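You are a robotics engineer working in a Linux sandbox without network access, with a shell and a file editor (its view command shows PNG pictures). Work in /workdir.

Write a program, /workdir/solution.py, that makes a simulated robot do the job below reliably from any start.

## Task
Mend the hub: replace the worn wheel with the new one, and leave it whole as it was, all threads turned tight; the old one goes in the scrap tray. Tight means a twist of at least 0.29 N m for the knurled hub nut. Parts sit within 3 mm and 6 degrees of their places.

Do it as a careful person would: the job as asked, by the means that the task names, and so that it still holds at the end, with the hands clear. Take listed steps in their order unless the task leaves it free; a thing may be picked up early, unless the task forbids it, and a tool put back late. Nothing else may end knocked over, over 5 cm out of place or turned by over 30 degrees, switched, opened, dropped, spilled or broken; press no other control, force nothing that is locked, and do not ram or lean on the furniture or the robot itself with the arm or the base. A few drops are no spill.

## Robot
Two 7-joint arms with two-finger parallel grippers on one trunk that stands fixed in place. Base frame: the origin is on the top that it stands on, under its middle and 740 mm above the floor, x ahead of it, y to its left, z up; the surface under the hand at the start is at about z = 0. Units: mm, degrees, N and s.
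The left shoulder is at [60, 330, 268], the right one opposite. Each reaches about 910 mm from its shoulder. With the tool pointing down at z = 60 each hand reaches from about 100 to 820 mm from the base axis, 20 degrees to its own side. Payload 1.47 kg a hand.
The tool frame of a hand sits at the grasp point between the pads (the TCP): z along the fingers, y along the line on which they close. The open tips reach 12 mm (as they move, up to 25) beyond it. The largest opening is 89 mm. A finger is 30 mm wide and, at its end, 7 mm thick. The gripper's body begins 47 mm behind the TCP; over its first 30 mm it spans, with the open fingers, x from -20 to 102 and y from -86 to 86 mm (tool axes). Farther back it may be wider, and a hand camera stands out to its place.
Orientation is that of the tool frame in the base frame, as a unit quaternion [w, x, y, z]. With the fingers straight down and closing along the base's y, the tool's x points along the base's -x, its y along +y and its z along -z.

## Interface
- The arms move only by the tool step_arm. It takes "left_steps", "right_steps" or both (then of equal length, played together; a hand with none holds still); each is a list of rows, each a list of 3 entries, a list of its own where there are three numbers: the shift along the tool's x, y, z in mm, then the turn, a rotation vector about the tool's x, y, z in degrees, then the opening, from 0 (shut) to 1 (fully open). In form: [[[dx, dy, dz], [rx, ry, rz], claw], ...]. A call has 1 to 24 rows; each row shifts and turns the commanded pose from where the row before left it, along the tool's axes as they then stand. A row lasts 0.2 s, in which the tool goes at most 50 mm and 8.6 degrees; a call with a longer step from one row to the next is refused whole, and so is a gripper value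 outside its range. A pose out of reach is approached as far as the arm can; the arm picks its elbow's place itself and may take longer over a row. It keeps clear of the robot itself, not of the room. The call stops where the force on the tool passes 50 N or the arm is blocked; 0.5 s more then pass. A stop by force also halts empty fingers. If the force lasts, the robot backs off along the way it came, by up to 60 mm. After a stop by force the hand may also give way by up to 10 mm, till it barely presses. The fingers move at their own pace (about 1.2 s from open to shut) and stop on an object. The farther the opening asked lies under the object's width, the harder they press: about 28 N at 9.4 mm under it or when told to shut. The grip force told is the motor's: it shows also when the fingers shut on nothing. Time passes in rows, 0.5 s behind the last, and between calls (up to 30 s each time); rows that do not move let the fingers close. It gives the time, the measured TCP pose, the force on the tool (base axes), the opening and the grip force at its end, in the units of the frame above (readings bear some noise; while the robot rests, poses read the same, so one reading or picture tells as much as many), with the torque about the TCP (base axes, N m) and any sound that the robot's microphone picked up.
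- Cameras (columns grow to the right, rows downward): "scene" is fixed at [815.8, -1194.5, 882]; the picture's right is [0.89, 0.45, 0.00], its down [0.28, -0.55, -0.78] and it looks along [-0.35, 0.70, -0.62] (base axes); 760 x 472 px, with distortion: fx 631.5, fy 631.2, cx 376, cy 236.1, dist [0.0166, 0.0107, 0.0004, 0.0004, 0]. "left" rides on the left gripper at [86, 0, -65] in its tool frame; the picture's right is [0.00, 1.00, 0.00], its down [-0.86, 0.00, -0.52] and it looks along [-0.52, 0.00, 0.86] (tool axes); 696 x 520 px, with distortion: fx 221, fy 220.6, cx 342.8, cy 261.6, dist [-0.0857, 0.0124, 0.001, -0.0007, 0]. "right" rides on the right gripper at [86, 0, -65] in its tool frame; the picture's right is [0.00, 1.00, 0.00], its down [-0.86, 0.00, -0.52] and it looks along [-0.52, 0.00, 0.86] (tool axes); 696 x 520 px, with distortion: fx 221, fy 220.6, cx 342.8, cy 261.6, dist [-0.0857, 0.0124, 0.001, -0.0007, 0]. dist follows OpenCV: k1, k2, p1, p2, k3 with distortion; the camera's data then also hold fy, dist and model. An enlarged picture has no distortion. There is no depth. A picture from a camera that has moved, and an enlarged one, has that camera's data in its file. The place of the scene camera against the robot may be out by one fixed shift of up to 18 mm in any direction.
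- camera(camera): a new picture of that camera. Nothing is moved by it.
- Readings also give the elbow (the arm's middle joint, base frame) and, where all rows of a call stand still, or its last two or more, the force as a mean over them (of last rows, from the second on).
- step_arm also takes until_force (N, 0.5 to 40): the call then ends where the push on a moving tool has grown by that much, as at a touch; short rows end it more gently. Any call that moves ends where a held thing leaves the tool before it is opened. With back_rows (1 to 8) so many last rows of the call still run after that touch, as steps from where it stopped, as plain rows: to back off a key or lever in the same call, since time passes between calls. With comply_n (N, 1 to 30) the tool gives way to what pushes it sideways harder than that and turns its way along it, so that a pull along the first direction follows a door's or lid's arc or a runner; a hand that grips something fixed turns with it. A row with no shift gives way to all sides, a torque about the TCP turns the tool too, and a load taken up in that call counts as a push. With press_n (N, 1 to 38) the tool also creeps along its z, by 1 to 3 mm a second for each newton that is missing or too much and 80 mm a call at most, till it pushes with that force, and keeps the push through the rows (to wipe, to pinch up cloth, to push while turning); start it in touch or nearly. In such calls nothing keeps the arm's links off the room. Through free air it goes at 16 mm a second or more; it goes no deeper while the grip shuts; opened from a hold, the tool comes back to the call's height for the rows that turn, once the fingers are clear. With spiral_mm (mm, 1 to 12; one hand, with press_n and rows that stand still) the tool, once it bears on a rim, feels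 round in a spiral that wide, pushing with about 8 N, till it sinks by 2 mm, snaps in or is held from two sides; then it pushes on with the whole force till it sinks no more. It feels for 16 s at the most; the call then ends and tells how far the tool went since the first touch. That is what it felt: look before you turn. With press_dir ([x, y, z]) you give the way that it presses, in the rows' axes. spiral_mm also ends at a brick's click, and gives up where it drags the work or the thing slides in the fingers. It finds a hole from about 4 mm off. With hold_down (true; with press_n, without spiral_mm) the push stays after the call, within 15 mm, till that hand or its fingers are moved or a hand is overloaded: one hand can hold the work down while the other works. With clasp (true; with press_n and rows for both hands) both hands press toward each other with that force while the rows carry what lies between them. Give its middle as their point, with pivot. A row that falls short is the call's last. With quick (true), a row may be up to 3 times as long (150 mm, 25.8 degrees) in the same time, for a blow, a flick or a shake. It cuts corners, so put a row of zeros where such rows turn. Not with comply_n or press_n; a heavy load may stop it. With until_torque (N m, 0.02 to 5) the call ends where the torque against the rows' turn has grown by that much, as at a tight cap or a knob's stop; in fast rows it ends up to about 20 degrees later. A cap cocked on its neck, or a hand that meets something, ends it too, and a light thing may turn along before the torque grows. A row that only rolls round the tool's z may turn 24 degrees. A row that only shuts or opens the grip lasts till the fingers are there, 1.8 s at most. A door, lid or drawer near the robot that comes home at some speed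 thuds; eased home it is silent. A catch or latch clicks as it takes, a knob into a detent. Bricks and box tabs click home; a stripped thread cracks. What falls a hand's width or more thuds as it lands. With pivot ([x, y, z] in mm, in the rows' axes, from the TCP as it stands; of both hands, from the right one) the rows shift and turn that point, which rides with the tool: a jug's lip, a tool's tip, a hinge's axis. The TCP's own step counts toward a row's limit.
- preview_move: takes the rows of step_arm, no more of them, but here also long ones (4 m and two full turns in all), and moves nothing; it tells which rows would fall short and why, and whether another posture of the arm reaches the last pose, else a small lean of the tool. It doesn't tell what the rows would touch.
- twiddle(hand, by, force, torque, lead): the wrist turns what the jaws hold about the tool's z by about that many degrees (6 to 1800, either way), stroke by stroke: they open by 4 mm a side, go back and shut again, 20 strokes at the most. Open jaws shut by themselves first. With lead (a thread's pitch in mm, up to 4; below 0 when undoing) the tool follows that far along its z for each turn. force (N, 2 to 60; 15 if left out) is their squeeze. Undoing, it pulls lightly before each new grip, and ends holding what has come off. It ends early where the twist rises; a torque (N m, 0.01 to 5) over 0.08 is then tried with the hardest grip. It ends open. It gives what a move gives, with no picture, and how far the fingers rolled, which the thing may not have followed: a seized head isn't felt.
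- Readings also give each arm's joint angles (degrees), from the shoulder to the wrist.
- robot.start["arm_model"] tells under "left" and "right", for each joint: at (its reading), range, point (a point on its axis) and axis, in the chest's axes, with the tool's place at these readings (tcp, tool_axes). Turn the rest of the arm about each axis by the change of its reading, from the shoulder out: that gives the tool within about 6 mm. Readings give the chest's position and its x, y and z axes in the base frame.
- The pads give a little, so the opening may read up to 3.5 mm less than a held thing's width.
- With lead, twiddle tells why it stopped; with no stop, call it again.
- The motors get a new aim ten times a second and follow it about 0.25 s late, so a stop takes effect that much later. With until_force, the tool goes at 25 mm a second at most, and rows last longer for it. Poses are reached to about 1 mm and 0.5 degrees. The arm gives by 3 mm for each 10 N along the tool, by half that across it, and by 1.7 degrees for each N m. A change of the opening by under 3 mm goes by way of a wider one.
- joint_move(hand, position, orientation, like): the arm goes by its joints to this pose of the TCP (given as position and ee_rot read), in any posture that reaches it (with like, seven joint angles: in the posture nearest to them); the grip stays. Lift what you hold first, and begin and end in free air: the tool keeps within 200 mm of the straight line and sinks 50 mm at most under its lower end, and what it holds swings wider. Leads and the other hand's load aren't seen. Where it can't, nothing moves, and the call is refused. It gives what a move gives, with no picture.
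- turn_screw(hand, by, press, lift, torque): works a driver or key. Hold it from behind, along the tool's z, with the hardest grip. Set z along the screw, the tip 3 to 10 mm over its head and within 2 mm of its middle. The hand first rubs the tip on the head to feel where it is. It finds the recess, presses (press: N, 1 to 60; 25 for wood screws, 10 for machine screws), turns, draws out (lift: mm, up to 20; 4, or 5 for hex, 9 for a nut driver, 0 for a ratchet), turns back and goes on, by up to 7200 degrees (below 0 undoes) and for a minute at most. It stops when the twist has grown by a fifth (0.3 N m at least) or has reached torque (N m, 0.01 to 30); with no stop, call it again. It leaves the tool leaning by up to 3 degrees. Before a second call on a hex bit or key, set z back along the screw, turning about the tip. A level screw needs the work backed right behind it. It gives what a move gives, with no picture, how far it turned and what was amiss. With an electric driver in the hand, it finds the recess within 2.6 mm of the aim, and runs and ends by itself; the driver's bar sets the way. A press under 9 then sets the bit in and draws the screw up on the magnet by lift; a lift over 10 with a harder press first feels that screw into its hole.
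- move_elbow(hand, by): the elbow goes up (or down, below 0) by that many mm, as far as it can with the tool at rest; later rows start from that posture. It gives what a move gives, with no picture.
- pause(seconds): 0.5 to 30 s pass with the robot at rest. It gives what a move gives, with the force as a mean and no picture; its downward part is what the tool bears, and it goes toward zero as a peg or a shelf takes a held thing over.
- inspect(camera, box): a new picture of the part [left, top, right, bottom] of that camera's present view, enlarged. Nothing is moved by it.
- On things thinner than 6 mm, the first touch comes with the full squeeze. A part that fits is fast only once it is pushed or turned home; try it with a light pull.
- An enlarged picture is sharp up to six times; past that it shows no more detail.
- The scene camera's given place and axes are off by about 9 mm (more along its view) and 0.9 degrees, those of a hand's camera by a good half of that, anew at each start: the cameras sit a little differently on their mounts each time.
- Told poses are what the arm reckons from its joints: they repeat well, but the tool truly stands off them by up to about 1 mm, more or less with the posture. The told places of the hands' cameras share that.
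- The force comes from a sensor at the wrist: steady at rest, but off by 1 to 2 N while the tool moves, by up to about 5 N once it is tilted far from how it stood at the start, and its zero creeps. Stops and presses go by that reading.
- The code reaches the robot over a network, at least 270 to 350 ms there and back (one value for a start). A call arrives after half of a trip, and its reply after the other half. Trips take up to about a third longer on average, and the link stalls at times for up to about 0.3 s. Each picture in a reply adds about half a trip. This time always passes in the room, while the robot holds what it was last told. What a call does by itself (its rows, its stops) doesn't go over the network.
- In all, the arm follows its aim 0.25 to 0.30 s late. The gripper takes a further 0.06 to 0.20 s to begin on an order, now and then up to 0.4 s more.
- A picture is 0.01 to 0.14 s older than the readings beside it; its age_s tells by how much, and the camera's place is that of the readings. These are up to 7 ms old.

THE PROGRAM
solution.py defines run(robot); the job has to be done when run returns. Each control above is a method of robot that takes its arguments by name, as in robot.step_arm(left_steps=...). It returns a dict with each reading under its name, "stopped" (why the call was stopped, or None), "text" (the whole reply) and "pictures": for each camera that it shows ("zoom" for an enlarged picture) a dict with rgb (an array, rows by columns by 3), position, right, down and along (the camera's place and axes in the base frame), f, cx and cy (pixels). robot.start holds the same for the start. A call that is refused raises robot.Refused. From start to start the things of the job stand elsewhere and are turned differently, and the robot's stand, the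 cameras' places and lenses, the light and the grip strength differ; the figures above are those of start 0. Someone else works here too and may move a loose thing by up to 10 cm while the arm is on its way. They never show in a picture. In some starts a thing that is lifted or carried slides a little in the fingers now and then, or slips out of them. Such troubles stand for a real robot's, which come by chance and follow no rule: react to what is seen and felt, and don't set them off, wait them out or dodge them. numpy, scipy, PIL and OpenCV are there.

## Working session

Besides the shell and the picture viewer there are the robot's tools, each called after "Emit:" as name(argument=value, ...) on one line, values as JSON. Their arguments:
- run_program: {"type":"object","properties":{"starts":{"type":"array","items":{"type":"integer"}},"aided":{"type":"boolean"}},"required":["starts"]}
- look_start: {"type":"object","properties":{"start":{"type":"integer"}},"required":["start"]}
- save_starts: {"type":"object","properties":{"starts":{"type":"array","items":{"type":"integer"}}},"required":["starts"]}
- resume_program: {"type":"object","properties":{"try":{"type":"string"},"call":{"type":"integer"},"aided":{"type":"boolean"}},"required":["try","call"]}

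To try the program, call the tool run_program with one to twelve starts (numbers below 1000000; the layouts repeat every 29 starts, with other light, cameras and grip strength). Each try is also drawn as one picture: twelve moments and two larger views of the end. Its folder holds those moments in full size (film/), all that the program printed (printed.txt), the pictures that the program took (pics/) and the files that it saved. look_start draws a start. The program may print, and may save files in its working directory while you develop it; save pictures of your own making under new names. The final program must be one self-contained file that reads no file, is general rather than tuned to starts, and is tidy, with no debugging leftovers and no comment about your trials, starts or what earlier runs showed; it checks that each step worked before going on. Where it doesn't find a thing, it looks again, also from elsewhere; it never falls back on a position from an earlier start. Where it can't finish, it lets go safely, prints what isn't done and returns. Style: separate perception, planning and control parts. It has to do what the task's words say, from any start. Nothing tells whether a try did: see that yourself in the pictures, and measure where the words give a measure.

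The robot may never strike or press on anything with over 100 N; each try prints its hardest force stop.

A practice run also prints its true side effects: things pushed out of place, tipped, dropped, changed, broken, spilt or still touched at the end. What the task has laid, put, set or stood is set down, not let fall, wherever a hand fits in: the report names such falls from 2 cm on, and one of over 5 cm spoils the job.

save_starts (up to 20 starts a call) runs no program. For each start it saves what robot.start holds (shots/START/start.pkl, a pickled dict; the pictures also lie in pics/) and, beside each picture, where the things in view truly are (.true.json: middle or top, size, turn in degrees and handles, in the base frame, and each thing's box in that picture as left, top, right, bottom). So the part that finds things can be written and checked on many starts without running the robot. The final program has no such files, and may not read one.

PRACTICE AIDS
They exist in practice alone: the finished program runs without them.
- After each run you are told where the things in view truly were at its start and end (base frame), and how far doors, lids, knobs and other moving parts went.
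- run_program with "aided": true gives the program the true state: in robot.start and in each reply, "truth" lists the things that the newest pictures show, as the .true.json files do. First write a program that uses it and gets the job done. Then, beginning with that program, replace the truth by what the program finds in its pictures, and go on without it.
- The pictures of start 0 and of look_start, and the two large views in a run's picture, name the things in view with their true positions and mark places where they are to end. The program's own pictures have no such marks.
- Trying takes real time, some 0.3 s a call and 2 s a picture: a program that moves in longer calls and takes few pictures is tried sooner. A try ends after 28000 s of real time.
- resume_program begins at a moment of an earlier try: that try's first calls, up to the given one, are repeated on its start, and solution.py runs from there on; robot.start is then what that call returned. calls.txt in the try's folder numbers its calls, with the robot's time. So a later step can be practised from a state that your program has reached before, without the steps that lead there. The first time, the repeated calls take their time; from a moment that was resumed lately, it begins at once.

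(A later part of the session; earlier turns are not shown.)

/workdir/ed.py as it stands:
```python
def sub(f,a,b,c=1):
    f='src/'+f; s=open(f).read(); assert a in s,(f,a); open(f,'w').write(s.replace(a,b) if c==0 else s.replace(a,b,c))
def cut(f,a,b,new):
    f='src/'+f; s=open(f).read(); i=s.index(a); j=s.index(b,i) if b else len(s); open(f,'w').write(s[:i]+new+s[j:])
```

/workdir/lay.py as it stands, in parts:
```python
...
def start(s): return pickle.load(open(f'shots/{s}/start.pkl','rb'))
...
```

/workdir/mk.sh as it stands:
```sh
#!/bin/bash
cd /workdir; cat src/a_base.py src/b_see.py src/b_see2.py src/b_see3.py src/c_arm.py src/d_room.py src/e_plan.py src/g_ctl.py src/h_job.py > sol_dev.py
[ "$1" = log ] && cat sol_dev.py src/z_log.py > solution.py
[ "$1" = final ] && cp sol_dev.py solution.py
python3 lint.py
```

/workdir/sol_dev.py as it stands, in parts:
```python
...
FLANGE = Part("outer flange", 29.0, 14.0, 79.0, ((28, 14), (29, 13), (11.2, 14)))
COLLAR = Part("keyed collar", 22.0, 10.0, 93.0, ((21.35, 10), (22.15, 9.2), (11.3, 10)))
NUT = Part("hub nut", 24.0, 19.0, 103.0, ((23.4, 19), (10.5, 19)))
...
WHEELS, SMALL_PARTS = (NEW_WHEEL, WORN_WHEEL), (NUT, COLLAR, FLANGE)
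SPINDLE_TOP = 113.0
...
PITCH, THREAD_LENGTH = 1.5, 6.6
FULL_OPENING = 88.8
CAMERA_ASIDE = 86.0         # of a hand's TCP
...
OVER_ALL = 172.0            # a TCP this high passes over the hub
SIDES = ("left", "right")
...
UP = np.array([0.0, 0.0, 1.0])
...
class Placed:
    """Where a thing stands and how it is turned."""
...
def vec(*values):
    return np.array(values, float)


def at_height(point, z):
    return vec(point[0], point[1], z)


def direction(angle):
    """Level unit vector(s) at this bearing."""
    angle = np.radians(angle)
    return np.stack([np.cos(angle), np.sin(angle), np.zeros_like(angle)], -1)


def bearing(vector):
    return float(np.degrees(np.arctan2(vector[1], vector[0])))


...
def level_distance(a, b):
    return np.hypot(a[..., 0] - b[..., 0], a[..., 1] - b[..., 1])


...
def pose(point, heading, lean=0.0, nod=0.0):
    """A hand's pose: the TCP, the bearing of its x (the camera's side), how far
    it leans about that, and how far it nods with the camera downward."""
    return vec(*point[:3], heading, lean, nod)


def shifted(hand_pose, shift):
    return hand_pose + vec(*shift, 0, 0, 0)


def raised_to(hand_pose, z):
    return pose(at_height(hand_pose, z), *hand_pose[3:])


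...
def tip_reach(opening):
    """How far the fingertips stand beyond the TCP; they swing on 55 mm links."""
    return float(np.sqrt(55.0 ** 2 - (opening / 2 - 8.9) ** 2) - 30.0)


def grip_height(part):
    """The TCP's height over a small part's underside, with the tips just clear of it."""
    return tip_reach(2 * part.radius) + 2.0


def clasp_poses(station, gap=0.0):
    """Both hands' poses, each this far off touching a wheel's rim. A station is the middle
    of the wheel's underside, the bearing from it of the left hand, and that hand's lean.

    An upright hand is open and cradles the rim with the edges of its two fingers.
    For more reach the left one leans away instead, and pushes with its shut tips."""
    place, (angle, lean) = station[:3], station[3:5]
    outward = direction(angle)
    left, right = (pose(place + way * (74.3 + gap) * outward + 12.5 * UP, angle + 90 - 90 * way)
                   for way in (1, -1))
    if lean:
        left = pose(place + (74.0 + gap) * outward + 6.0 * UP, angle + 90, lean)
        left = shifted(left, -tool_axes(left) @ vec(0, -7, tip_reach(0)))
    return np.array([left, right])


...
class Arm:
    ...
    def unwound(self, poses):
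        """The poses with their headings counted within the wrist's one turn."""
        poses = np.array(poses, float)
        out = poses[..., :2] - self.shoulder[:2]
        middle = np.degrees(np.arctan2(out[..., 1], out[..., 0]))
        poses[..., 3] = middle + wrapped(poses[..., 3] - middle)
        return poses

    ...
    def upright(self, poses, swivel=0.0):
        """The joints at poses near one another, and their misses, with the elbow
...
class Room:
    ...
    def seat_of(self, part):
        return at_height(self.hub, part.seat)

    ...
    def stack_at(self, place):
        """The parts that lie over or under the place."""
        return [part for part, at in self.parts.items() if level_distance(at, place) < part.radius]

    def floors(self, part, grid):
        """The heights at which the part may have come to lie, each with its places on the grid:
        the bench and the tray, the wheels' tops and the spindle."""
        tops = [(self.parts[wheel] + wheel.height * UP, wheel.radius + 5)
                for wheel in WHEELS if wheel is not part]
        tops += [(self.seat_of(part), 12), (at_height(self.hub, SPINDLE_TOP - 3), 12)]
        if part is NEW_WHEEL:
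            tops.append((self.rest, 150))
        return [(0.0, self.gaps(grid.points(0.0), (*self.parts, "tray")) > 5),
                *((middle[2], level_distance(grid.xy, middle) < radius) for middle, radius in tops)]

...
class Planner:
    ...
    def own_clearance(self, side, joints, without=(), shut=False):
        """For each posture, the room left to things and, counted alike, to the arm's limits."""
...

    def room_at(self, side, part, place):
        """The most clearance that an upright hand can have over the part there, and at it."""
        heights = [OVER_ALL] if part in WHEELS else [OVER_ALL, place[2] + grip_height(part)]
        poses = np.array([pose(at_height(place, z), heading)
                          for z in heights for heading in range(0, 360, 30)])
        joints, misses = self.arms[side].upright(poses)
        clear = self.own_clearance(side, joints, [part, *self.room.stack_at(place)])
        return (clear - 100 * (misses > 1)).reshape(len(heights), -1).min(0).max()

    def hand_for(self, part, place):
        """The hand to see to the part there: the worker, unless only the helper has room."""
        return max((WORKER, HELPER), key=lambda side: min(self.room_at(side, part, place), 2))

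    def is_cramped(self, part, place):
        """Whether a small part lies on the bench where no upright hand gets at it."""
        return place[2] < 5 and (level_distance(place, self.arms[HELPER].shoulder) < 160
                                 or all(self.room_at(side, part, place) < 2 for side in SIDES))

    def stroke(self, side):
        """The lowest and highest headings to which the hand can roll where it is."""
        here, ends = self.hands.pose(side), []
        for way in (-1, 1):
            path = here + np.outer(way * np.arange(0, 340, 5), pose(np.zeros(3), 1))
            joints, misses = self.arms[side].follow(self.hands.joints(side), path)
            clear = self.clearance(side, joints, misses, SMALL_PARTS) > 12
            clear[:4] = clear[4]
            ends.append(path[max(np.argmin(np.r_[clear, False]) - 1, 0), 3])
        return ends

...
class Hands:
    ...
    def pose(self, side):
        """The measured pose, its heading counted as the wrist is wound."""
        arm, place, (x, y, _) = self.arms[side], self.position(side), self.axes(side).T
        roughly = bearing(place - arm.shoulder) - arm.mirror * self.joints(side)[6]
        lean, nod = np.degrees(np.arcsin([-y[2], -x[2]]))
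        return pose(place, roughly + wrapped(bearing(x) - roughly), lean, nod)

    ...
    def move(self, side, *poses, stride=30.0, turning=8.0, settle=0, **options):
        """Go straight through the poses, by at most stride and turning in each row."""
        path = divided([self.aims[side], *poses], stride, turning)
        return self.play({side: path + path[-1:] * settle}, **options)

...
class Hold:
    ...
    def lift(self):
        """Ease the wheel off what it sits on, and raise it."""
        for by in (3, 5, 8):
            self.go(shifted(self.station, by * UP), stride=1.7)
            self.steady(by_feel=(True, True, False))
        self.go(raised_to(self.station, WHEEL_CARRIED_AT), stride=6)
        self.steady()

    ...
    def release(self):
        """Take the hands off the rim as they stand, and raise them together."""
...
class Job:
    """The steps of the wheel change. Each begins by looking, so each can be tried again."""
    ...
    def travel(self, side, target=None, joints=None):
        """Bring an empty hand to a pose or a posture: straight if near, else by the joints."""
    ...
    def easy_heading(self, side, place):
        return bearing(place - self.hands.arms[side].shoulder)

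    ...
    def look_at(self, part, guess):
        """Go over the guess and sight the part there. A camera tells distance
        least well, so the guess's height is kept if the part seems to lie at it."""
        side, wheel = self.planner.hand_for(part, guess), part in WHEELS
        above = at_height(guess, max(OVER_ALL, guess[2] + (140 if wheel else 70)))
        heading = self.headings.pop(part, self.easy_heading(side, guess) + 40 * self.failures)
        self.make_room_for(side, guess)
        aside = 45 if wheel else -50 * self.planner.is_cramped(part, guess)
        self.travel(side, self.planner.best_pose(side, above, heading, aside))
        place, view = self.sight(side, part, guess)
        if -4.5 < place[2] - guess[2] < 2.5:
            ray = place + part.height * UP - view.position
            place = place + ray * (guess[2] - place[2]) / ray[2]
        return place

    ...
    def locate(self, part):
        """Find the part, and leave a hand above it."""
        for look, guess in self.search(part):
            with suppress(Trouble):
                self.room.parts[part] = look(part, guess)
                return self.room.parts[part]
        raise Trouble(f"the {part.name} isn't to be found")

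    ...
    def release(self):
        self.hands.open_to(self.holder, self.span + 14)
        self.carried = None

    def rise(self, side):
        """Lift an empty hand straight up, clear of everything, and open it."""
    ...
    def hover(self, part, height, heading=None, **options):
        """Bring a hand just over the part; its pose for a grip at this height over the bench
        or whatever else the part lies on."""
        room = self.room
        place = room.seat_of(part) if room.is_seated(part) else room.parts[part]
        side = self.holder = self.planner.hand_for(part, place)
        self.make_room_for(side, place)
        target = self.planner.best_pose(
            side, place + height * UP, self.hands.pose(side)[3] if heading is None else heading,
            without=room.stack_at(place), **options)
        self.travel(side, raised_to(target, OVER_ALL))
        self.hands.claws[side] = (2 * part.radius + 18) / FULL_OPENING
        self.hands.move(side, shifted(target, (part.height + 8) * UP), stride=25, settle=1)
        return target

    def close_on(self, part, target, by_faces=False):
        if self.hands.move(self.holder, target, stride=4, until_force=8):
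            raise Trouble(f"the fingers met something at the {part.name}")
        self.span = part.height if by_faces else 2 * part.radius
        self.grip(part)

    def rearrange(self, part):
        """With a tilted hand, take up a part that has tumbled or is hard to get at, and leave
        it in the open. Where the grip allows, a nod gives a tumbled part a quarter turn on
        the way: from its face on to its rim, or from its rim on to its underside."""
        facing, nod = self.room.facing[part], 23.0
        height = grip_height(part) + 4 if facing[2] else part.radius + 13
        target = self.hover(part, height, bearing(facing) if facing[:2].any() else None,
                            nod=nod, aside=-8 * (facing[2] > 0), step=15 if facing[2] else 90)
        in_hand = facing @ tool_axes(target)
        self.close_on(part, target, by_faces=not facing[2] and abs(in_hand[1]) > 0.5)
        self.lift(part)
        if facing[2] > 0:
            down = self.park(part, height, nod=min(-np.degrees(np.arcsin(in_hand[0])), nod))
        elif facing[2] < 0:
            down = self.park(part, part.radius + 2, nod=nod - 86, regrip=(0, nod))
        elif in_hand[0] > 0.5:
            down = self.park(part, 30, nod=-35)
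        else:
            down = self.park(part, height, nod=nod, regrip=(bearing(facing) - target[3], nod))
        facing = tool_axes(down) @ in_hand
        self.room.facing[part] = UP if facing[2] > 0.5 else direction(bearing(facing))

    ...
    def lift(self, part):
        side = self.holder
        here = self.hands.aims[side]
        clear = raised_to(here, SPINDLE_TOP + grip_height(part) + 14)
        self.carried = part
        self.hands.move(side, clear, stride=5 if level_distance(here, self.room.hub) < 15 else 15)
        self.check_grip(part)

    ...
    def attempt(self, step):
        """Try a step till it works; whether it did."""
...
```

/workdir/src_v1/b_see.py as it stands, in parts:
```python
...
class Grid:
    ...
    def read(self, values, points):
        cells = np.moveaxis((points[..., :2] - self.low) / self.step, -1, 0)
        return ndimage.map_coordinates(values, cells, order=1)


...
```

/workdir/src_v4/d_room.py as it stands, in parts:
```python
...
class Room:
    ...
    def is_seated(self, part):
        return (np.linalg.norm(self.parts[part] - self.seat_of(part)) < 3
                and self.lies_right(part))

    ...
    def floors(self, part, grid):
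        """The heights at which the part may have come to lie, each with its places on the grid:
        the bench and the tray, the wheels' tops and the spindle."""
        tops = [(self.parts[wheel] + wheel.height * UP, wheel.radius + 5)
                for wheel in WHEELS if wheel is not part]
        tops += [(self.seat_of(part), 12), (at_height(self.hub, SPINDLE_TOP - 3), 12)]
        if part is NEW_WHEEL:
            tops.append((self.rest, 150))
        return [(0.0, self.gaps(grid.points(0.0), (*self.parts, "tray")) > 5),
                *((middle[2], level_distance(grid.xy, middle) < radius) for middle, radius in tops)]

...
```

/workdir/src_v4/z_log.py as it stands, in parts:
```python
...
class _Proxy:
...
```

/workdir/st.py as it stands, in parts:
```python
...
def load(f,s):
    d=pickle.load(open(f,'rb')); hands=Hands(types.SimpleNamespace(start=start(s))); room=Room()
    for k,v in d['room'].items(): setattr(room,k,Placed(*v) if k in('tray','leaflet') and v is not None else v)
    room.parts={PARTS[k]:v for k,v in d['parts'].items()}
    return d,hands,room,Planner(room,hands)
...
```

```bash
cd /workdir && cat > xr.py <<'E'
import base64,zlib,textwrap
def xr(state,body):
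    b=base64.b64encode(zlib.compress(open(state,'rb').read())).decode()
    s=open('sol_dev.py').read()+open('src/z_log.py').read()+f'''
def run(robot):
    import base64, zlib
    d = _pickle.loads(zlib.decompress(base64.b64decode("{b}")))
    robot = _Proxy(robot)
    robot.start = dict(robot.start); robot.start["pictures"] = {{s: robot.camera(camera=s)["pictures"][s] for s in SIDES}}
    job = Job(robot); P = {{p.name: p for p in (*WHEELS, *SMALL_PARTS)}}
    for k, v in d["room"].items(): setattr(job.room, k, Placed(*v) if k in ("tray", "leaflet") else v)
    job.room.parts = {{P[k]: v for k, v in d["parts"].items()}}; job.flat = d["flat"]; job.hub_by = d["hub_by"]
    job.sighting_error = {{P[k]: v for k, v in d["err"].items()}}
    for s in SIDES: job.cameras[s].mount = d["mount"][s]; job.cameras[s].balance = d["bal"][s]
'''+textwrap.indent(textwrap.dedent(body),'    ')
    open('solution.py','w').write(s)
E
python3 - <<'E'
from ed import *
cut('a_base.py','def grip_height(part):','def clasp_poses',
'''def grip_height(part, nod=0.0):
    """The TCP's height over a small part's underside, with the tips just clear of it."""
    return vec(tip_reach(2 * part.radius), FINGER_WIDTH / 2, 0) @ direction(abs(nod)) + 2.0


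''')
sub('a_base.py','FULL_OPENING = 88.8','FULL_OPENING, FINGER_WIDTH = 88.8, 30.0')
sub('d_room.py','    def floors(self, part, grid):','''    def way_out(self, part, place):
        """The shift, aside and up, that brings a part out from under a wheel; else none."""
        for wheel in WHEELS:
            above = self.parts[wheel]
            overlap = wheel.radius + part.radius + 4 - level_distance(place, above)
            if overlap > 1 and above[2] > place[2] + 50:
                return overlap * direction(bearing(place - above)) + 30 * UP
        return np.zeros(3)

    def floors(self, part, grid):''')
cut('e_plan.py','    def room_at(self','    def hand_for',
'''    def room_at(self, side, part, place, nod=0.0, aside=0.0):
        """The most clearance that a hand can have over the part there, and at it."""
        heights = [OVER_ALL] if part in WHEELS else [OVER_ALL, place[2] + grip_height(part, nod)]
        poses = np.array([pose(at_height(place, z) - aside * direction(heading), heading, nod=nod)
                          for z in heights for heading in range(0, 360, 15)])
        joints, misses = self.arms[side].upright(poses)
        clear = self.own_clearance(side, joints, [part, *self.room.stack_at(place)])
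        return (clear - 100 * (misses > 1)).reshape(len(heights), -1).min(0).max()

''')
sub('e_plan.py','    def stroke(self, side):','''    def roomy_grip(self, part, place):
        """The nod, and the part's offset toward the camera, with which a hand best gets at it."""
        room = partial(self.room_at, self.hand_for(part, place), part, place)
        return max(product((23, 12, 0, 35), (-8, -4)), key=lambda grip: min(room(*grip), 8))

    def stroke(self, side):''')
sub('h_job.py','''        heading = self.headings.pop(part, self.easy_heading(side, guess) + 40 * self.failures)
''','''        heading = self.headings.pop(part, self.easy_heading(side, guess) + 40 * self.failures)
        if (out := self.room.way_out(part, guess)).any():
            heading = bearing(out)
''')
sub('h_job.py','''        self.travel(side, raised_to(target, OVER_ALL))
        self.hands.claws[side] = (2 * part.radius + 18) / FULL_OPENING
        self.hands.move(side, shifted(target, (part.height + 8) * UP), stride=25, settle=1)
''','''        out = room.way_out(part, place)
        near = shifted(target, out if out.any() else (part.height + 8) * UP)
        self.travel(side, raised_to(near, OVER_ALL))
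        self.hands.claws[side] = (2 * part.radius + 18) / FULL_OPENING
        self.hands.move(side, near, stride=25, settle=1)
''')
sub('h_job.py','''        facing, nod = self.room.facing[part], 23.0
        height = grip_height(part) + 4 if facing[2] else part.radius + 13
        target = self.hover(part, height, bearing(facing) if facing[:2].any() else None,
                            nod=nod, aside=-8 * (facing[2] > 0), step=15 if facing[2] else 90)
''','''        place, facing = self.room.parts[part], self.room.facing[part]
        nod, aside = self.planner.roomy_grip(part, place) if facing[2] > 0 else (23, 0)
        height = grip_height(part, nod) if facing[2] else part.radius + 13
        target = self.hover(part, height, bearing(facing) if facing[:2].any() else None,
                            nod=nod, aside=aside, step=5 if facing[2] else 90)
''')
sub('h_job.py','''        side = self.holder
        here = self.hands.aims[side]
        clear = raised_to(here, SPINDLE_TOP + grip_height(part) + 14)
        self.carried = part
''','''        side, self.carried = self.holder, part
        if (out := self.room.way_out(part, self.room.parts[part])).any():
            self.room.parts[part] = self.room.parts[part] + at_height(out, 0.0)
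            self.hands.move(side, shifted(self.hands.aims[side], out), stride=5)
        here = self.hands.aims[side]
        clear = raised_to(here, SPINDLE_TOP + grip_height(part) + 14)
''')
E
./mk.sh; python3 --version; cat > t_79.py <<'E'
from st import *
d,hands,room,pl=load('runs/049_start79/state219.pkl',21)
p=room.parts[FLANGE]; print(p, room.way_out(FLANGE,p), pl.hand_for(FLANGE,p), pl.is_cramped(FLANGE,p), pl.roomy_grip(FLANGE,p))
for g in product((23,12,0,35,-12),(-8,-4,0)): print(g, round(pl.room_at('left',FLANGE,p,*g),1))
print(grip_height(NUT),grip_height(NUT,23))
E
ls runs/049_start79/*.pkl | tr '\n' ' '; python3 t_79.py
```

```text
Python 3.13.15
runs/049_start79/state107.pkl runs/049_start79/state156.pkl runs/049_start79/state203.pkl runs/049_start79/state208.pkl runs/049_start79/state211.pkl runs/049_start79/state219.pkl runs/049_start79/state221.pkl runs/049_start79/state223.pkl runs/049_start79/state225.pkl runs/049_start79/state227.pkl runs/049_start79/state267.pkl runs/049_start79/state310.pkl runs/049_start79/state32.pkl runs/049_start79/state79.pkl runs/049_start79/state92.pkl [ 363.8 -127.2    0. ] [ 8.3 10.9 30. ] right True (0, -8)
(23, -8) -6.1
(23, -4) -9.6
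(23, 0) -12.2
(12, -8) -3.5
(12, -4) -0.3
(12, 0) -1.4
(0, -8) 4.6
(0, -4) 1.6
(0, 0) -1.2
(35, -8) -15.0
(35, -4) -14.2
(35, 0) -13.6
(-12, -8) -5.0
(-12, -4) -5.4
(-12, 0) -1.4
24.886576746845698 28.928171901722337
```

```bash
cd /workdir && python3 -c "
from xr import *
xr('runs/049_start79/state211.pkl','''
job.room.parts[FLANGE]=vec(332.7,-75.4,0)
print(job.attempt(partial(job.put_on,FLANGE)))
''')"
```

```text
(no output)
```

Emit:
resume_program(try="049_start79", call=211, aided=true)

```text
start 79: the program ran to its end; ended at 522 s after 42 calls; force stops 0; side effects: none; picture: runs/050_start79/film.png
truly, at the start (base frame, mm): new wheel middle [93.0, -143.0, 63.0], turned -21.0 degrees; outer flange middle [308.0, -202.0, 86.0], turned -45.0 degrees; keyed collar middle [308.0, -202.0, 98.0], turned -45.0 degrees; knurled hub nut middle [308.0, -202.0, 113.0], turned -45.0 degrees; worn wheel middle [308.0, -202.0, 73.0], turned -45.0 degrees; scrap top [413.0, -400.0, 4.0], turned -29.0 degrees; leaflet middle [478.0, 15.0, 133.0], turned -35.0 degrees; scrap tray middle [413.0, -400.0, 13.0], turned -29.0 degrees; wheel rest middle [93.0, -143.0, 33.0], turned -21.0 degrees
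truly, at the end (base frame, mm): new wheel middle [307.0, -202.0, 73.0], turned -45.0 degrees; outer flange middle [308.0, -202.0, 86.0], turned 18.0 degrees; keyed collar middle [166.0, 11.0, 5.0], turned -45.0 degrees; knurled hub nut middle [249.0, -32.0, 10.0], turned -4.0 degrees; worn wheel middle [414.0, -386.0, 11.0], turned -44.0 degrees; scrap top [415.0, -401.0, 4.0], turned -29.0 degrees; wheel rest middle [91.0, -143.0, 33.0], turned -20.0 degrees; scrap tray middle [415.0, -401.0, 13.0], turned -29.0 degrees; leaflet middle [478.0, 15.0, 133.0], turned -35.0 degrees
True
```

```bash
cd /workdir && cut -c1-170 runs/050_start79/log.txt | head -48
```

```text
== put_on outer flange
3 447.2 join l[332.6 -75.4 171.7] h-56.3 F[0.5 -0.8 -0.3] T0.01 w87.5 
  -> fit_rings  [326.7 -85.7   1.8] 0.06
5 450.4 join l[363.3 -12.4 250.3] h-115.8 F[0.5 -0.7 -0.4] T0.0 w87.5 
7 454.7 join l[262.7 -80.5 249.3] h3.9 F[0.4 -0.5 -0.3] T0.02 w87.5 
  -> likely_places outer flange [array([174.7,   8.6,   0. ]), array([ 362.7, -125.4,    0. ]), array([252.7, -33.4,   0. ]), array([-71.3,  46.6,   0. ])]
9 458.9 join l[175. 9.1 172. ] h-70.6 F[0.7 -0.4 -0.4] T0.01 w87.5 
  -> fit_rings  [156.1  29.9 -61.8] 0.92
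11 462.9 join l[391.9 -84.7 171.8] h54.0 F[0.3 -0.2 -0.4] T0.01 w87.5 
  -> fit_rings  [ 363.3 -127.4    0. ] 0.96
  -> locate outer flange [ 363.3 -127.4   -0. ]
== rearrange outer flange
13 465.1 step l[376.8 -109.9 172. ] h54.0 F[0.4 -0.5 -0.5] T-0.01 w87.5 
14 467.2 step l[377.5 -109.2 52.7] h54.1 F[0.3 -0.3 -0.4] T0.02 w75.6 
15 470.0 step l[368.7 -121.6 23.4] h54.0 F[0.6 -0.3 -0.3] T0.0 w75.6 {'until_force': 8} 
16 471.7 step l[368.8 -121.1 23.1] h54.1 F[0.3 -0.3 -0.3] T0.01 w57.8 
     truth outer flange [372, -116, 37, 138, 0]
17 474.0 step l[376.9 -110.3 53.5] h54.1 F[0.3 -0.6 -3. ] T-0.01 w57.8 
     truth outer flange [372, -116, 135, 138, 0]
18 476.3 step l[376.4 -110.2 150.9] h54.1 F[0.6 -0.3 -3.2] T0.01 w57.8 
     truth outer flange [179, -95, 25, 93, 0]
19 480.0 step l[186.3 -93.9 41.1] h9.2 F[0.5 -0.4 -3. ] T0.0 w57.8 
     truth outer flange [179, -95, 13, 93, 0]
20 481.4 step l[186.3 -94.5 28.8] h9.3 F[0.5 -0.3 -2.8] T0.01 w57.8 {'until_force': 10} 
     truth outer flange [179, -96, 7, 93, 0]
21 483.9 step l[186.3 -94.6 23.4] h9.2 F[0.5 -0.2 -1.8] T0.01 w57.8 {'until_force': 4.0} stopped in row 6 (left hand): the force on the tool changed by as much as was ask
22 485.5 step l[186.3 -94. 23.3] h9.2 F[0.5 -0.4 -0.8] T0.0 w72.3 
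23 487.4 step l[186.9 -94. 172.2] h9.2 F[0.5 -0.4 0.1] T0.01 w72.3 
24 488.9 step l[186.9 -93.8 171.9] h9.2 F[0.3 -0.5 -0.2] T0.02 w88.8 
  -> fit_rings  [178.5 -96.4   0.1] 0.96
  -> locate outer flange [178.4 -96.4   0. ]
26 491.2 step l[177.8 -96.7 171.7] h9.3 F[0.4 -0.5 -0.2] T0.01 w88.8 
27 493.5 step l[177.6 -96.5 45. ] h9.3 F[0.5 -0.7 -0.2] T0.01 w75.9 
  -> fit_rings  [178.4 -96.7   0. ] 1.00
29 496.4 step l[177.5 -96.9 23.1] h9.2 F[0.6 -0.3 -0.3] T0.01 w75.9 {'until_force': 8} 
30 498.1 step l[177.6 -96.8 23.2] h9.3 F[0.7 -0.1 -0. ] T0.0 w57.8 
     truth outer flange [180, -96, 134, 93, 0]
31 500.9 step l[178. -95.8 150.3] h9.3 F[0.6 -0.6 -2.9] T0.0 w57.8 
     truth outer flange [307, -204, 133, 19, 0]
32 504.2 step l[306.4 -202.6 149.6] h-65.1 F[0.7 -0.4 -2.7] T0.01 w57.8 
  -> fit_rings  [ 306.2 -203.5  125.5] 0.99
     truth outer flange [308, -202, 124, 19, 0]
34 506.9 step l[307.1 -200.5 140.3] h-65.1 F[0.4 -0.4 -2.7] T0.01 w57.8 
35 508.1 step l[306.1 -200.5 140.7] h-65.1 F[0.9 -0.4 -2.7] T0.0 w57.8 
     truth outer flange [307, -202, 88, 18, 3]
36 513.9 step l[306.8 -199.9 104.1] h-65.1 F[0.8 -0.6 -2.7] T0.01 w57.8 {'comply_n': 1, 'until_force': 12} 
     truth outer flange [308, -202, 87, 18, 1]
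37 515.2 step l[306.8 -199.9 102.7] h-65.0 F[0.2 2.2 -0.7] T0.02 w57.8 {'comply_n': 1, 'until_force': 12} 
```

```bash
cd /workdir && ls runs/050_start79/*.pkl; tail -3 runs/050_start79/calls.txt | cut -c1-100; cat > xa.py <<'E'
from xr import *
xr('runs/049_start79/state211.pkl','''
job.room.parts[FLANGE]=job.room.seat_of(FLANGE)
h=job.hands; room=job.room
for part,ang,nod in ((COLLAR,45,14),(NUT,-135,23)):
    dest=room.hub+(55+part.radius+3)*direction(ang)
    job.locate(part); side=job.holder='left'
    t=job.hover(part,grip_height(part,nod),ang,nod=nod,aside=-8); job.close_on(part,t); job.lift(part)
    t2=h.arms[side].unwound(pose(dest+8*direction(ang)+grip_height(part,nod)*UP,ang,nod=nod)); near=shifted(t2,room.way_out(part,dest))
    h.move(side,raised_to(near,175),stride=25); h.move(side,near,stride=8,until_force=8); h.move(side,t2,stride=3,until_force=5)
    job.release(); h.move(side,near,stride=4); job.rise(side)
    room.parts[part]=dest+70*direction(ang+50)
    job.hands.robot.camera(camera='left')
    print(dest, job.attempt(partial(job.put_on,part)))
''')
E
python3 xa.py
```

```text
runs/050_start79/state12.pkl
runs/050_start79/state2.pkl
251 519.7 s step_arm
252 521.0 s step_arm
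253 521.4 s inspect
```

Emit:
resume_program(try="050_start79", call=252, aided=true)

```text
start 79: the program crashed; ended at 1034 s after 238 calls; force stops 0; side effects: wh nut is still touched; picture: runs/051_start79/film.png
truly, at the start (base frame, mm): new wheel middle [93.0, -143.0, 63.0], turned -21.0 degrees; outer flange middle [308.0, -202.0, 86.0], turned -45.0 degrees; keyed collar middle [308.0, -202.0, 98.0], turned -45.0 degrees; knurled hub nut middle [308.0, -202.0, 113.0], turned -45.0 degrees; worn wheel middle [308.0, -202.0, 73.0], turned -45.0 degrees; scrap top [413.0, -400.0, 4.0], turned -29.0 degrees; leaflet middle [478.0, 15.0, 133.0], turned -35.0 degrees; scrap tray middle [413.0, -400.0, 13.0], turned -29.0 degrees; wheel rest middle [93.0, -143.0, 33.0], turned -21.0 degrees
truly, at the end (base frame, mm): new wheel middle [307.0, -202.0, 73.0], turned -45.0 degrees; outer flange middle [178.0, -98.0, 7.0], turned 81.0 degrees; keyed collar middle [185.0, -74.0, 19.0], turned -123.0 degrees; knurled hub nut middle [238.0, -200.0, 148.0], turned -15.0 degrees; worn wheel middle [414.0, -386.0, 11.0], turned -44.0 degrees; scrap top [415.0, -401.0, 4.0], turned -29.0 degrees; wheel rest middle [91.0, -143.0, 33.0], turned -20.0 degrees; scrap tray middle [415.0, -401.0, 13.0], turned -29.0 degrees; leaflet middle [478.0, 15.0, 133.0], turned -35.0 degrees
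Trouble: something lies where the keyed collar was to go.
Trouble: the keyed collar isn't to be found.
Trouble: the keyed collar isn't to be found.
Trouble: the keyed collar isn't to be found.
Trouble: the keyed collar isn't to be found.
Trouble: the keyed collar isn't to be found.
Trouble: the keyed collar isn't to be found.
Trouble: the keyed collar isn't to be found.
[ 363.7 -145.3    0. ] False
Traceback (most recent call last):
  File "solution.py", line 2044, in run
    h.move(side,raised_to(near,175),stride=25); h.move(side,near,stride=8,until_force=8); h.move(side,t2,stride=3,until_force=5)
    ~~~~~~^^^^^^^^^^^^^^^^^^^^^^^^^^^^^^^^^^^^
  File "solution.py", line 1163, in move
    return self.play({side: path + path[-1:] * settle}, **options)
           ~~~~~~~~~^^^^^^^^^^^^^^^^^^^^^^^^^^^^^^^^^^^^^^^^^^^^^^
  File "solution.py", line 1153, in play
    raise OutOfReach("a pose was out of reach")
<run_path>.OutOfReach: a pose was out of reach
```

```bash
cd /workdir && cut -c1-170 runs/051_start79/log.txt | head -90
```

```text
3 521.8 join l[164.8 11.1 171.8] h-71.9 F[0.6 -0.3 -0.4] T0.0 w88.4 
  -> fit_rings  [165.1  11.1  -0.2] 1.00
  -> locate keyed collar [165.2  11.    0. ]
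5 526.4 join l[167.2 18.6 171.7] h75.0 F[0.7 -0.6 -0.3] T-0.02 w88.4 
6 528.7 step l[167.3 18.1 46.5] h74.9 F[0.5 -0.7 -0.1] T-0.01 w62.4 
7 530.5 step l[167.2 18.9 28.5] h74.9 F[0.9 -0.7 0. ] T-0.02 w62.4 {'until_force': 8} 
8 532.3 step l[167.2 18.9 28.5] h74.8 F[0.8 -0.8 0.2] T-0.02 w43.9 
     truth keyed collar [165, 12, 129, -45, 0]
9 535.0 step l[166.9 19.7 152.5] h74.9 F[0.7 -0.2 -1.2] T-0.02 w43.9 
     truth keyed collar [379, -130, 152, -75, 0]
10 538.0 step l[384. -124.5 175.7] h45.1 F[0.6 -0.6 -1.5] T-0.02 w43.9 
     truth keyed collar [378, -130, 37, -75, 0]
11 543.6 step l[384.1 -123.9 60.2] h45.2 F[0.7 -0.4 -1.1] T0.0 w43.9 {'until_force': 8} 
     truth keyed collar [364, -145, 7, -75, 1]
12 547.1 step l[369. -139.3 30.7] h45.1 F[0.9 -0.8 -1.1] T-0.01 w43.9 {'until_force': 5} 
     truth keyed collar [364, -145, 5, -75, 0]
13 548.6 step l[369.1 -139.2 30.7] h45.1 F[0.8 -0.3 -0.5] T-0.01 w58.1 
14 551.5 step l[384.3 -124.2 60.8] h45.1 F[0.6 -0.4 0. ] T-0.01 w58.1 
15 553.3 step l[384.3 -124. 172. ] h44.7 F[0.4 -0.6 -0.4] T-0.02 w58.1 
16 555.0 step l[384.3 -124.1 171.7] h44.7 F[0.6 -0.7 -0.2] T-0.02 w88.8 
== put_on keyed collar
18 558.3 join l[357.1 -75.8 171.7] h-53.9 F[0.4 -0.6 0. ] T0.0 w88.8 
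  -> fit_rings  [369.3 -62.1  16.8] 0.15
20 561.5 join l[385.3 -11.1 250.1] h-113.5 F[0.7 -0.3 0. ] T0.01 w88.8 
22 565.7 join l[287.6 -83.3 249.9] h6.2 F[0.5 -0.5 0.1] T0.01 w88.8 
  -> likely_places keyed collar [array([ 365.5, -141.6,    0. ])]
24 569.9 join l[269.7 40.2 400.5] h-50.1 F[0.7 -0.7 -0.2] T0.01 w88.8 
25 572.5 join r[400. -105. 171.9] h45.6 F[-0.3 -0.1 -0.6] T-0.01 w88.8 
  -> fit_rings  [ 364.2 -146.2   -0.2] 1.00
  -> locate keyed collar [ 364.3 -146.1    0. ]
== rearrange keyed collar
27 575.0 step r[382.4 -129.6 172.7] h45.7 F[-0.3 -0.3 -0.3] T0.0 w88.8 
28 577.1 step r[381.9 -130.1 57.7] h45.8 F[-0.1 -0.1 -0.5] T0.0 w62.0 
29 580.0 step r[367.9 -145. 28.1] h45.8 F[0.1 1. -0.3] T0.0 w62.0 {'until_force': 8} 
     truth keyed collar [366, -147, 5, -75, 0]
30 581.8 step r[367.9 -145. 28.2] h45.8 F[-0. 0.1 -0.2] T-0.01 w43.9 
     truth keyed collar [380, -134, 35, -75, 0]
31 584.4 step r[382.3 -131.1 58.3] h45.8 F[-0.4 -0.1 -1.2] T-0.01 w43.9 
     truth keyed collar [381, -133, 130, -75, 0]
32 586.6 step r[382.5 -131.2 153.2] h45.7 F[-0.3 0.3 -1.1] T0.0 w43.9 
     truth keyed collar [184, -77, 22, -120, 0]
33 590.9 step r[186.2 -75.9 45.5] h0.8 F[-0.6 -0.2 -0.9] T-0.02 w43.9 
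     truth keyed collar [184, -77, 19, -120, 0]
34 592.4 step r[186.6 -75.8 42. ] h0.8 F[-0.1 -0.2 -0.4] T0.0 w43.9 {'until_force': 10} stopped in row 3 (right hand): the force on the tool changed by as much as was ask
  !! rearrange keyed collar something lies where the keyed collar was to go
  !! put_on keyed collar something lies where the keyed collar was to go
== let_go 
     truth keyed collar [184, -75, 19, -123, 0]
35 594.9 step r[186.7 -75.5 152.5] h0.8 F[-0.3 -0.3 -0.8] T-0.01 w41.2  heard: thud
36 596.8 step r[186.6 -75.4 152.1] h0.8 F[-0.5 -0.2 0. ] T-0.01 w24.1 stopped in row 1 (right hand): the held thing left the tool; the commanded pose is now the
37 602.2 step r[186. -75.2 52.2] h0.9 F[-0.3 -0.2 0.5] T-0.02 w24.1 {'until_force': 10} stopped in row 22 (right hand): the force on the tool changed by as much as was as
38 603.7 step r[186. -75.2 52.1] h0.8 F[-0.2 -0.4 -0.3] T-0.02 w36.0 
39 605.4 step r[185.7 -76.1 172.5] h0.8 F[0.1 -0.5 -0.4] T-0.03 w36.0 
40 607.3 step r[185.7 -76. 172.2] h0.8 F[-0.2 -0.5 -0.7] T-0.02 w88.8 
== put_on keyed collar
41 610.0 join r[299.6 -500.4 399.9] h-35.0 F[-0.2 -0.2 -0.8] T0.0 w88.8 
42 612.5 join l[186.3 -73.1 172.1] h0.6 F[0.5 -0.6 0.4] T0.01 w88.8 
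  -> fit_rings  [183.9 -75.   13.7] 1.00
44 617.3 join l[233.5 -21.7 249.8] h-132.8 F[0.6 -0.3 -0.1] T0.02 w88.8 
46 621.7 join l[117.7 -57.7 250.1] h-12.6 F[0.6 -0.5 0. ] T0.01 w88.8 
  -> likely_places keyed collar [array([184., -75.,   0.])]
48 625.3 join l[184.2 -74.5 172.1] h-32.9 F[0.6 -0.7 0.1] T0.02 w88.8 
  -> fit_rings  [184.1 -74.6  13.9] 1.00
50 628.1 join l[157. -6.1 171.6] h-73.7 F[0.7 -0.5 0.1] T0.02 w88.8 
  !! find_standing keyed collar the keyed collar doesn't stand there
52 631.9 join l[270. -20.4 430.1] h-170.1 F[0.6 -0.4 0.1] T0.0 w88.8 
54 635.2 join l[269.7 -20.6 429.6] h-90.0 F[0.5 -0.5 -0.3] T0.0 w88.8 
56 638.6 join l[269.9 -19.9 430. ] h0.1 F[0.7 -0.5 -0.2] T0.0 w88.8 
58 643.3 join r[330.2 -399.7 430.4] h-170.0 F[0. -0.5 -0.6] T0.0 w88.8 
60 646.5 join r[330.2 -399.8 430.1] h-89.9 F[-0.3 -1.1 -0.7] T-0.01 w88.8 
62 650.0 join r[330. -400.1 429.7] h0.2 F[-0.5 -0.4 -0.5] T-0.01 w88.8 
  -> find_wall  (array([0.7, 0.7, 0. ]), np.float64(531.5984562493776))
  -> find_leaflet  Placed(place=array([423., -64.,   0.]), angle=55.0)
  -> find_tray  Placed(place=array([ 414., -400.,    0.]), angle=-30.0)
  -> likely_places keyed collar [array([182., -71.,   0.])]
64 657.1 join r[300.3 -500. 399.8] h-35.4 F[-0.3 0.4 -0.6] T-0.01 w88.8 
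65 659.2 join l[182. -71.1 171.6] h-32.9 F[0.6 -0.5 0. ] T0.01 w88.8 
  -> fit_rings  [183.8 -74.6  13.8] 1.00
67 662.0 join l[157.9 -7.4 172.2] h-73.7 F[0.8 -0.9 0.2] T0.0 w88.8 
  !! find_standing keyed collar the keyed collar doesn't stand there
  !! locate keyed collar the keyed collar isn't to be found
  !! put_on keyed collar the keyed collar isn't to be found
== let_go 
== put_on keyed collar
69 665.3 join l[186.1 -73.5 171.6] h7.3 F[0.5 -0.3 -0.2] T0.01 w88.8 
  -> fit_rings  [184.1 -74.8  13.8] 1.00
71 670.2 join l[233.2 -21.4 249.8] h-132.7 F[0.7 -0.6 0.2] T0.0 w88.8 
73 674.5 join l[117.7 -57.9 249.6] h-12.6 F[0.4 -0.5 0. ] T0.02 w88.8 
  -> likely_places keyed collar [array([184., -75.,   0.])]
75 677.4 join l[184.3 -74.3 171.7] h7.0 F[0.7 -0.5 -0.1] T0.01 w88.8 
```

```bash
cd /workdir && python3 - <<'E'
from ed import *
sub('d_room.py','''        the bench and the tray, the wheels' tops and the spindle."""
        tops = [(self.parts[wheel] + wheel.height * UP, wheel.radius + 5)
                for wheel in WHEELS if wheel is not part]
''','''        the bench and the tray, the tops of the wheels and of loose parts, and the spindle."""
        tops = [(place + other.height * UP, other.radius + 5) for other, place in self.parts.items()
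                if other is not part and (other in WHEELS or not self.is_seated(other))]
''')
E
./mk.sh; cat > xa.py <<'E'
from xr import *
xr('runs/049_start79/state211.pkl','''
job.room.parts[FLANGE]=vec(364,-127,0)
h=job.hands; room=job.room
for part,ang,nod,side in ((NUT,135,23,'left'),(COLLAR,-135,15,'right')):
    dest=room.hub+(55+part.radius+3)*direction(ang)
    job.locate(part); hf=job.planner.hand_for; job.planner.hand_for=lambda *a: side
    t=job.hover(part,grip_height(part,nod),ang,nod=nod,aside=-8); job.close_on(part,t); job.lift(part); job.planner.hand_for=hf
    t2=h.arms[side].unwound(pose(dest+8*direction(ang)+grip_height(part,nod)*UP,ang,nod=nod)); near=shifted(t2,room.way_out(part,dest))
    h.move(side,raised_to(h.aims[side],175),raised_to(near,175),stride=25); h.move(side,near,stride=8,until_force=8); h.move(side,t2,stride=3,until_force=5)
    job.release(); h.move(side,near,stride=4); job.rise(side)
    room.parts[part]=dest+70*direction(ang+20)
    job.hands.robot.camera(camera='left')
    print(dest, job.attempt(partial(job.take_off,part)))
''')
E
python3 xa.py
```

```text
(no output)
```

Emit:
resume_program(try="049_start79", call=211, aided=true)

```text
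start 79: the program crashed; ended at 585 s after 65 calls; force stops 0; side effects: wh collar is still touched; picture: runs/052_start79/film.png
truly, at the start (base frame, mm): new wheel middle [93.0, -143.0, 63.0], turned -21.0 degrees; outer flange middle [308.0, -202.0, 86.0], turned -45.0 degrees; keyed collar middle [308.0, -202.0, 98.0], turned -45.0 degrees; knurled hub nut middle [308.0, -202.0, 113.0], turned -45.0 degrees; worn wheel middle [308.0, -202.0, 73.0], turned -45.0 degrees; scrap top [413.0, -400.0, 4.0], turned -29.0 degrees; leaflet middle [478.0, 15.0, 133.0], turned -35.0 degrees; scrap tray middle [413.0, -400.0, 13.0], turned -29.0 degrees; wheel rest middle [93.0, -143.0, 33.0], turned -21.0 degrees
truly, at the end (base frame, mm): new wheel middle [307.0, -202.0, 73.0], turned -45.0 degrees; outer flange middle [364.0, -127.0, 7.0], turned 138.0 degrees; keyed collar middle [183.0, -101.0, 151.0], turned -164.0 degrees; knurled hub nut middle [187.0, -94.0, 10.0], turned 42.0 degrees; worn wheel middle [414.0, -386.0, 11.0], turned -44.0 degrees; wheel rest middle [91.0, -143.0, 33.0], turned -20.0 degrees; leaflet middle [478.0, 15.0, 133.0], turned -35.0 degrees; scrap tray middle [415.0, -401.0, 13.0], turned -29.0 degrees
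[ 249.1 -143.9    0. ] True
Traceback (most recent call last):
  File "solution.py", line 2044, in run
    h.move(side,raised_to(h.aims[side],175),raised_to(near,175),stride=25); h.move(side,near,stride=8,until_force=8); h.move(side,t2,stride=3,until_force=5)
    ~~~~~~^^^^^^^^^^^^^^^^^^^^^^^^^^^^^^^^^^^^^^^^^^^^^^^^^^^^^^^^^^^^^^^^
  File "solution.py", line 1163, in move
    return self.play({side: path + path[-1:] * settle}, **options)
           ~~~~~~~~~^^^^^^^^^^^^^^^^^^^^^^^^^^^^^^^^^^^^^^^^^^^^^^
  File "solution.py", line 1153, in play
    raise OutOfReach("a pose was out of reach")
<run_path>.OutOfReach: a pose was out of reach
```

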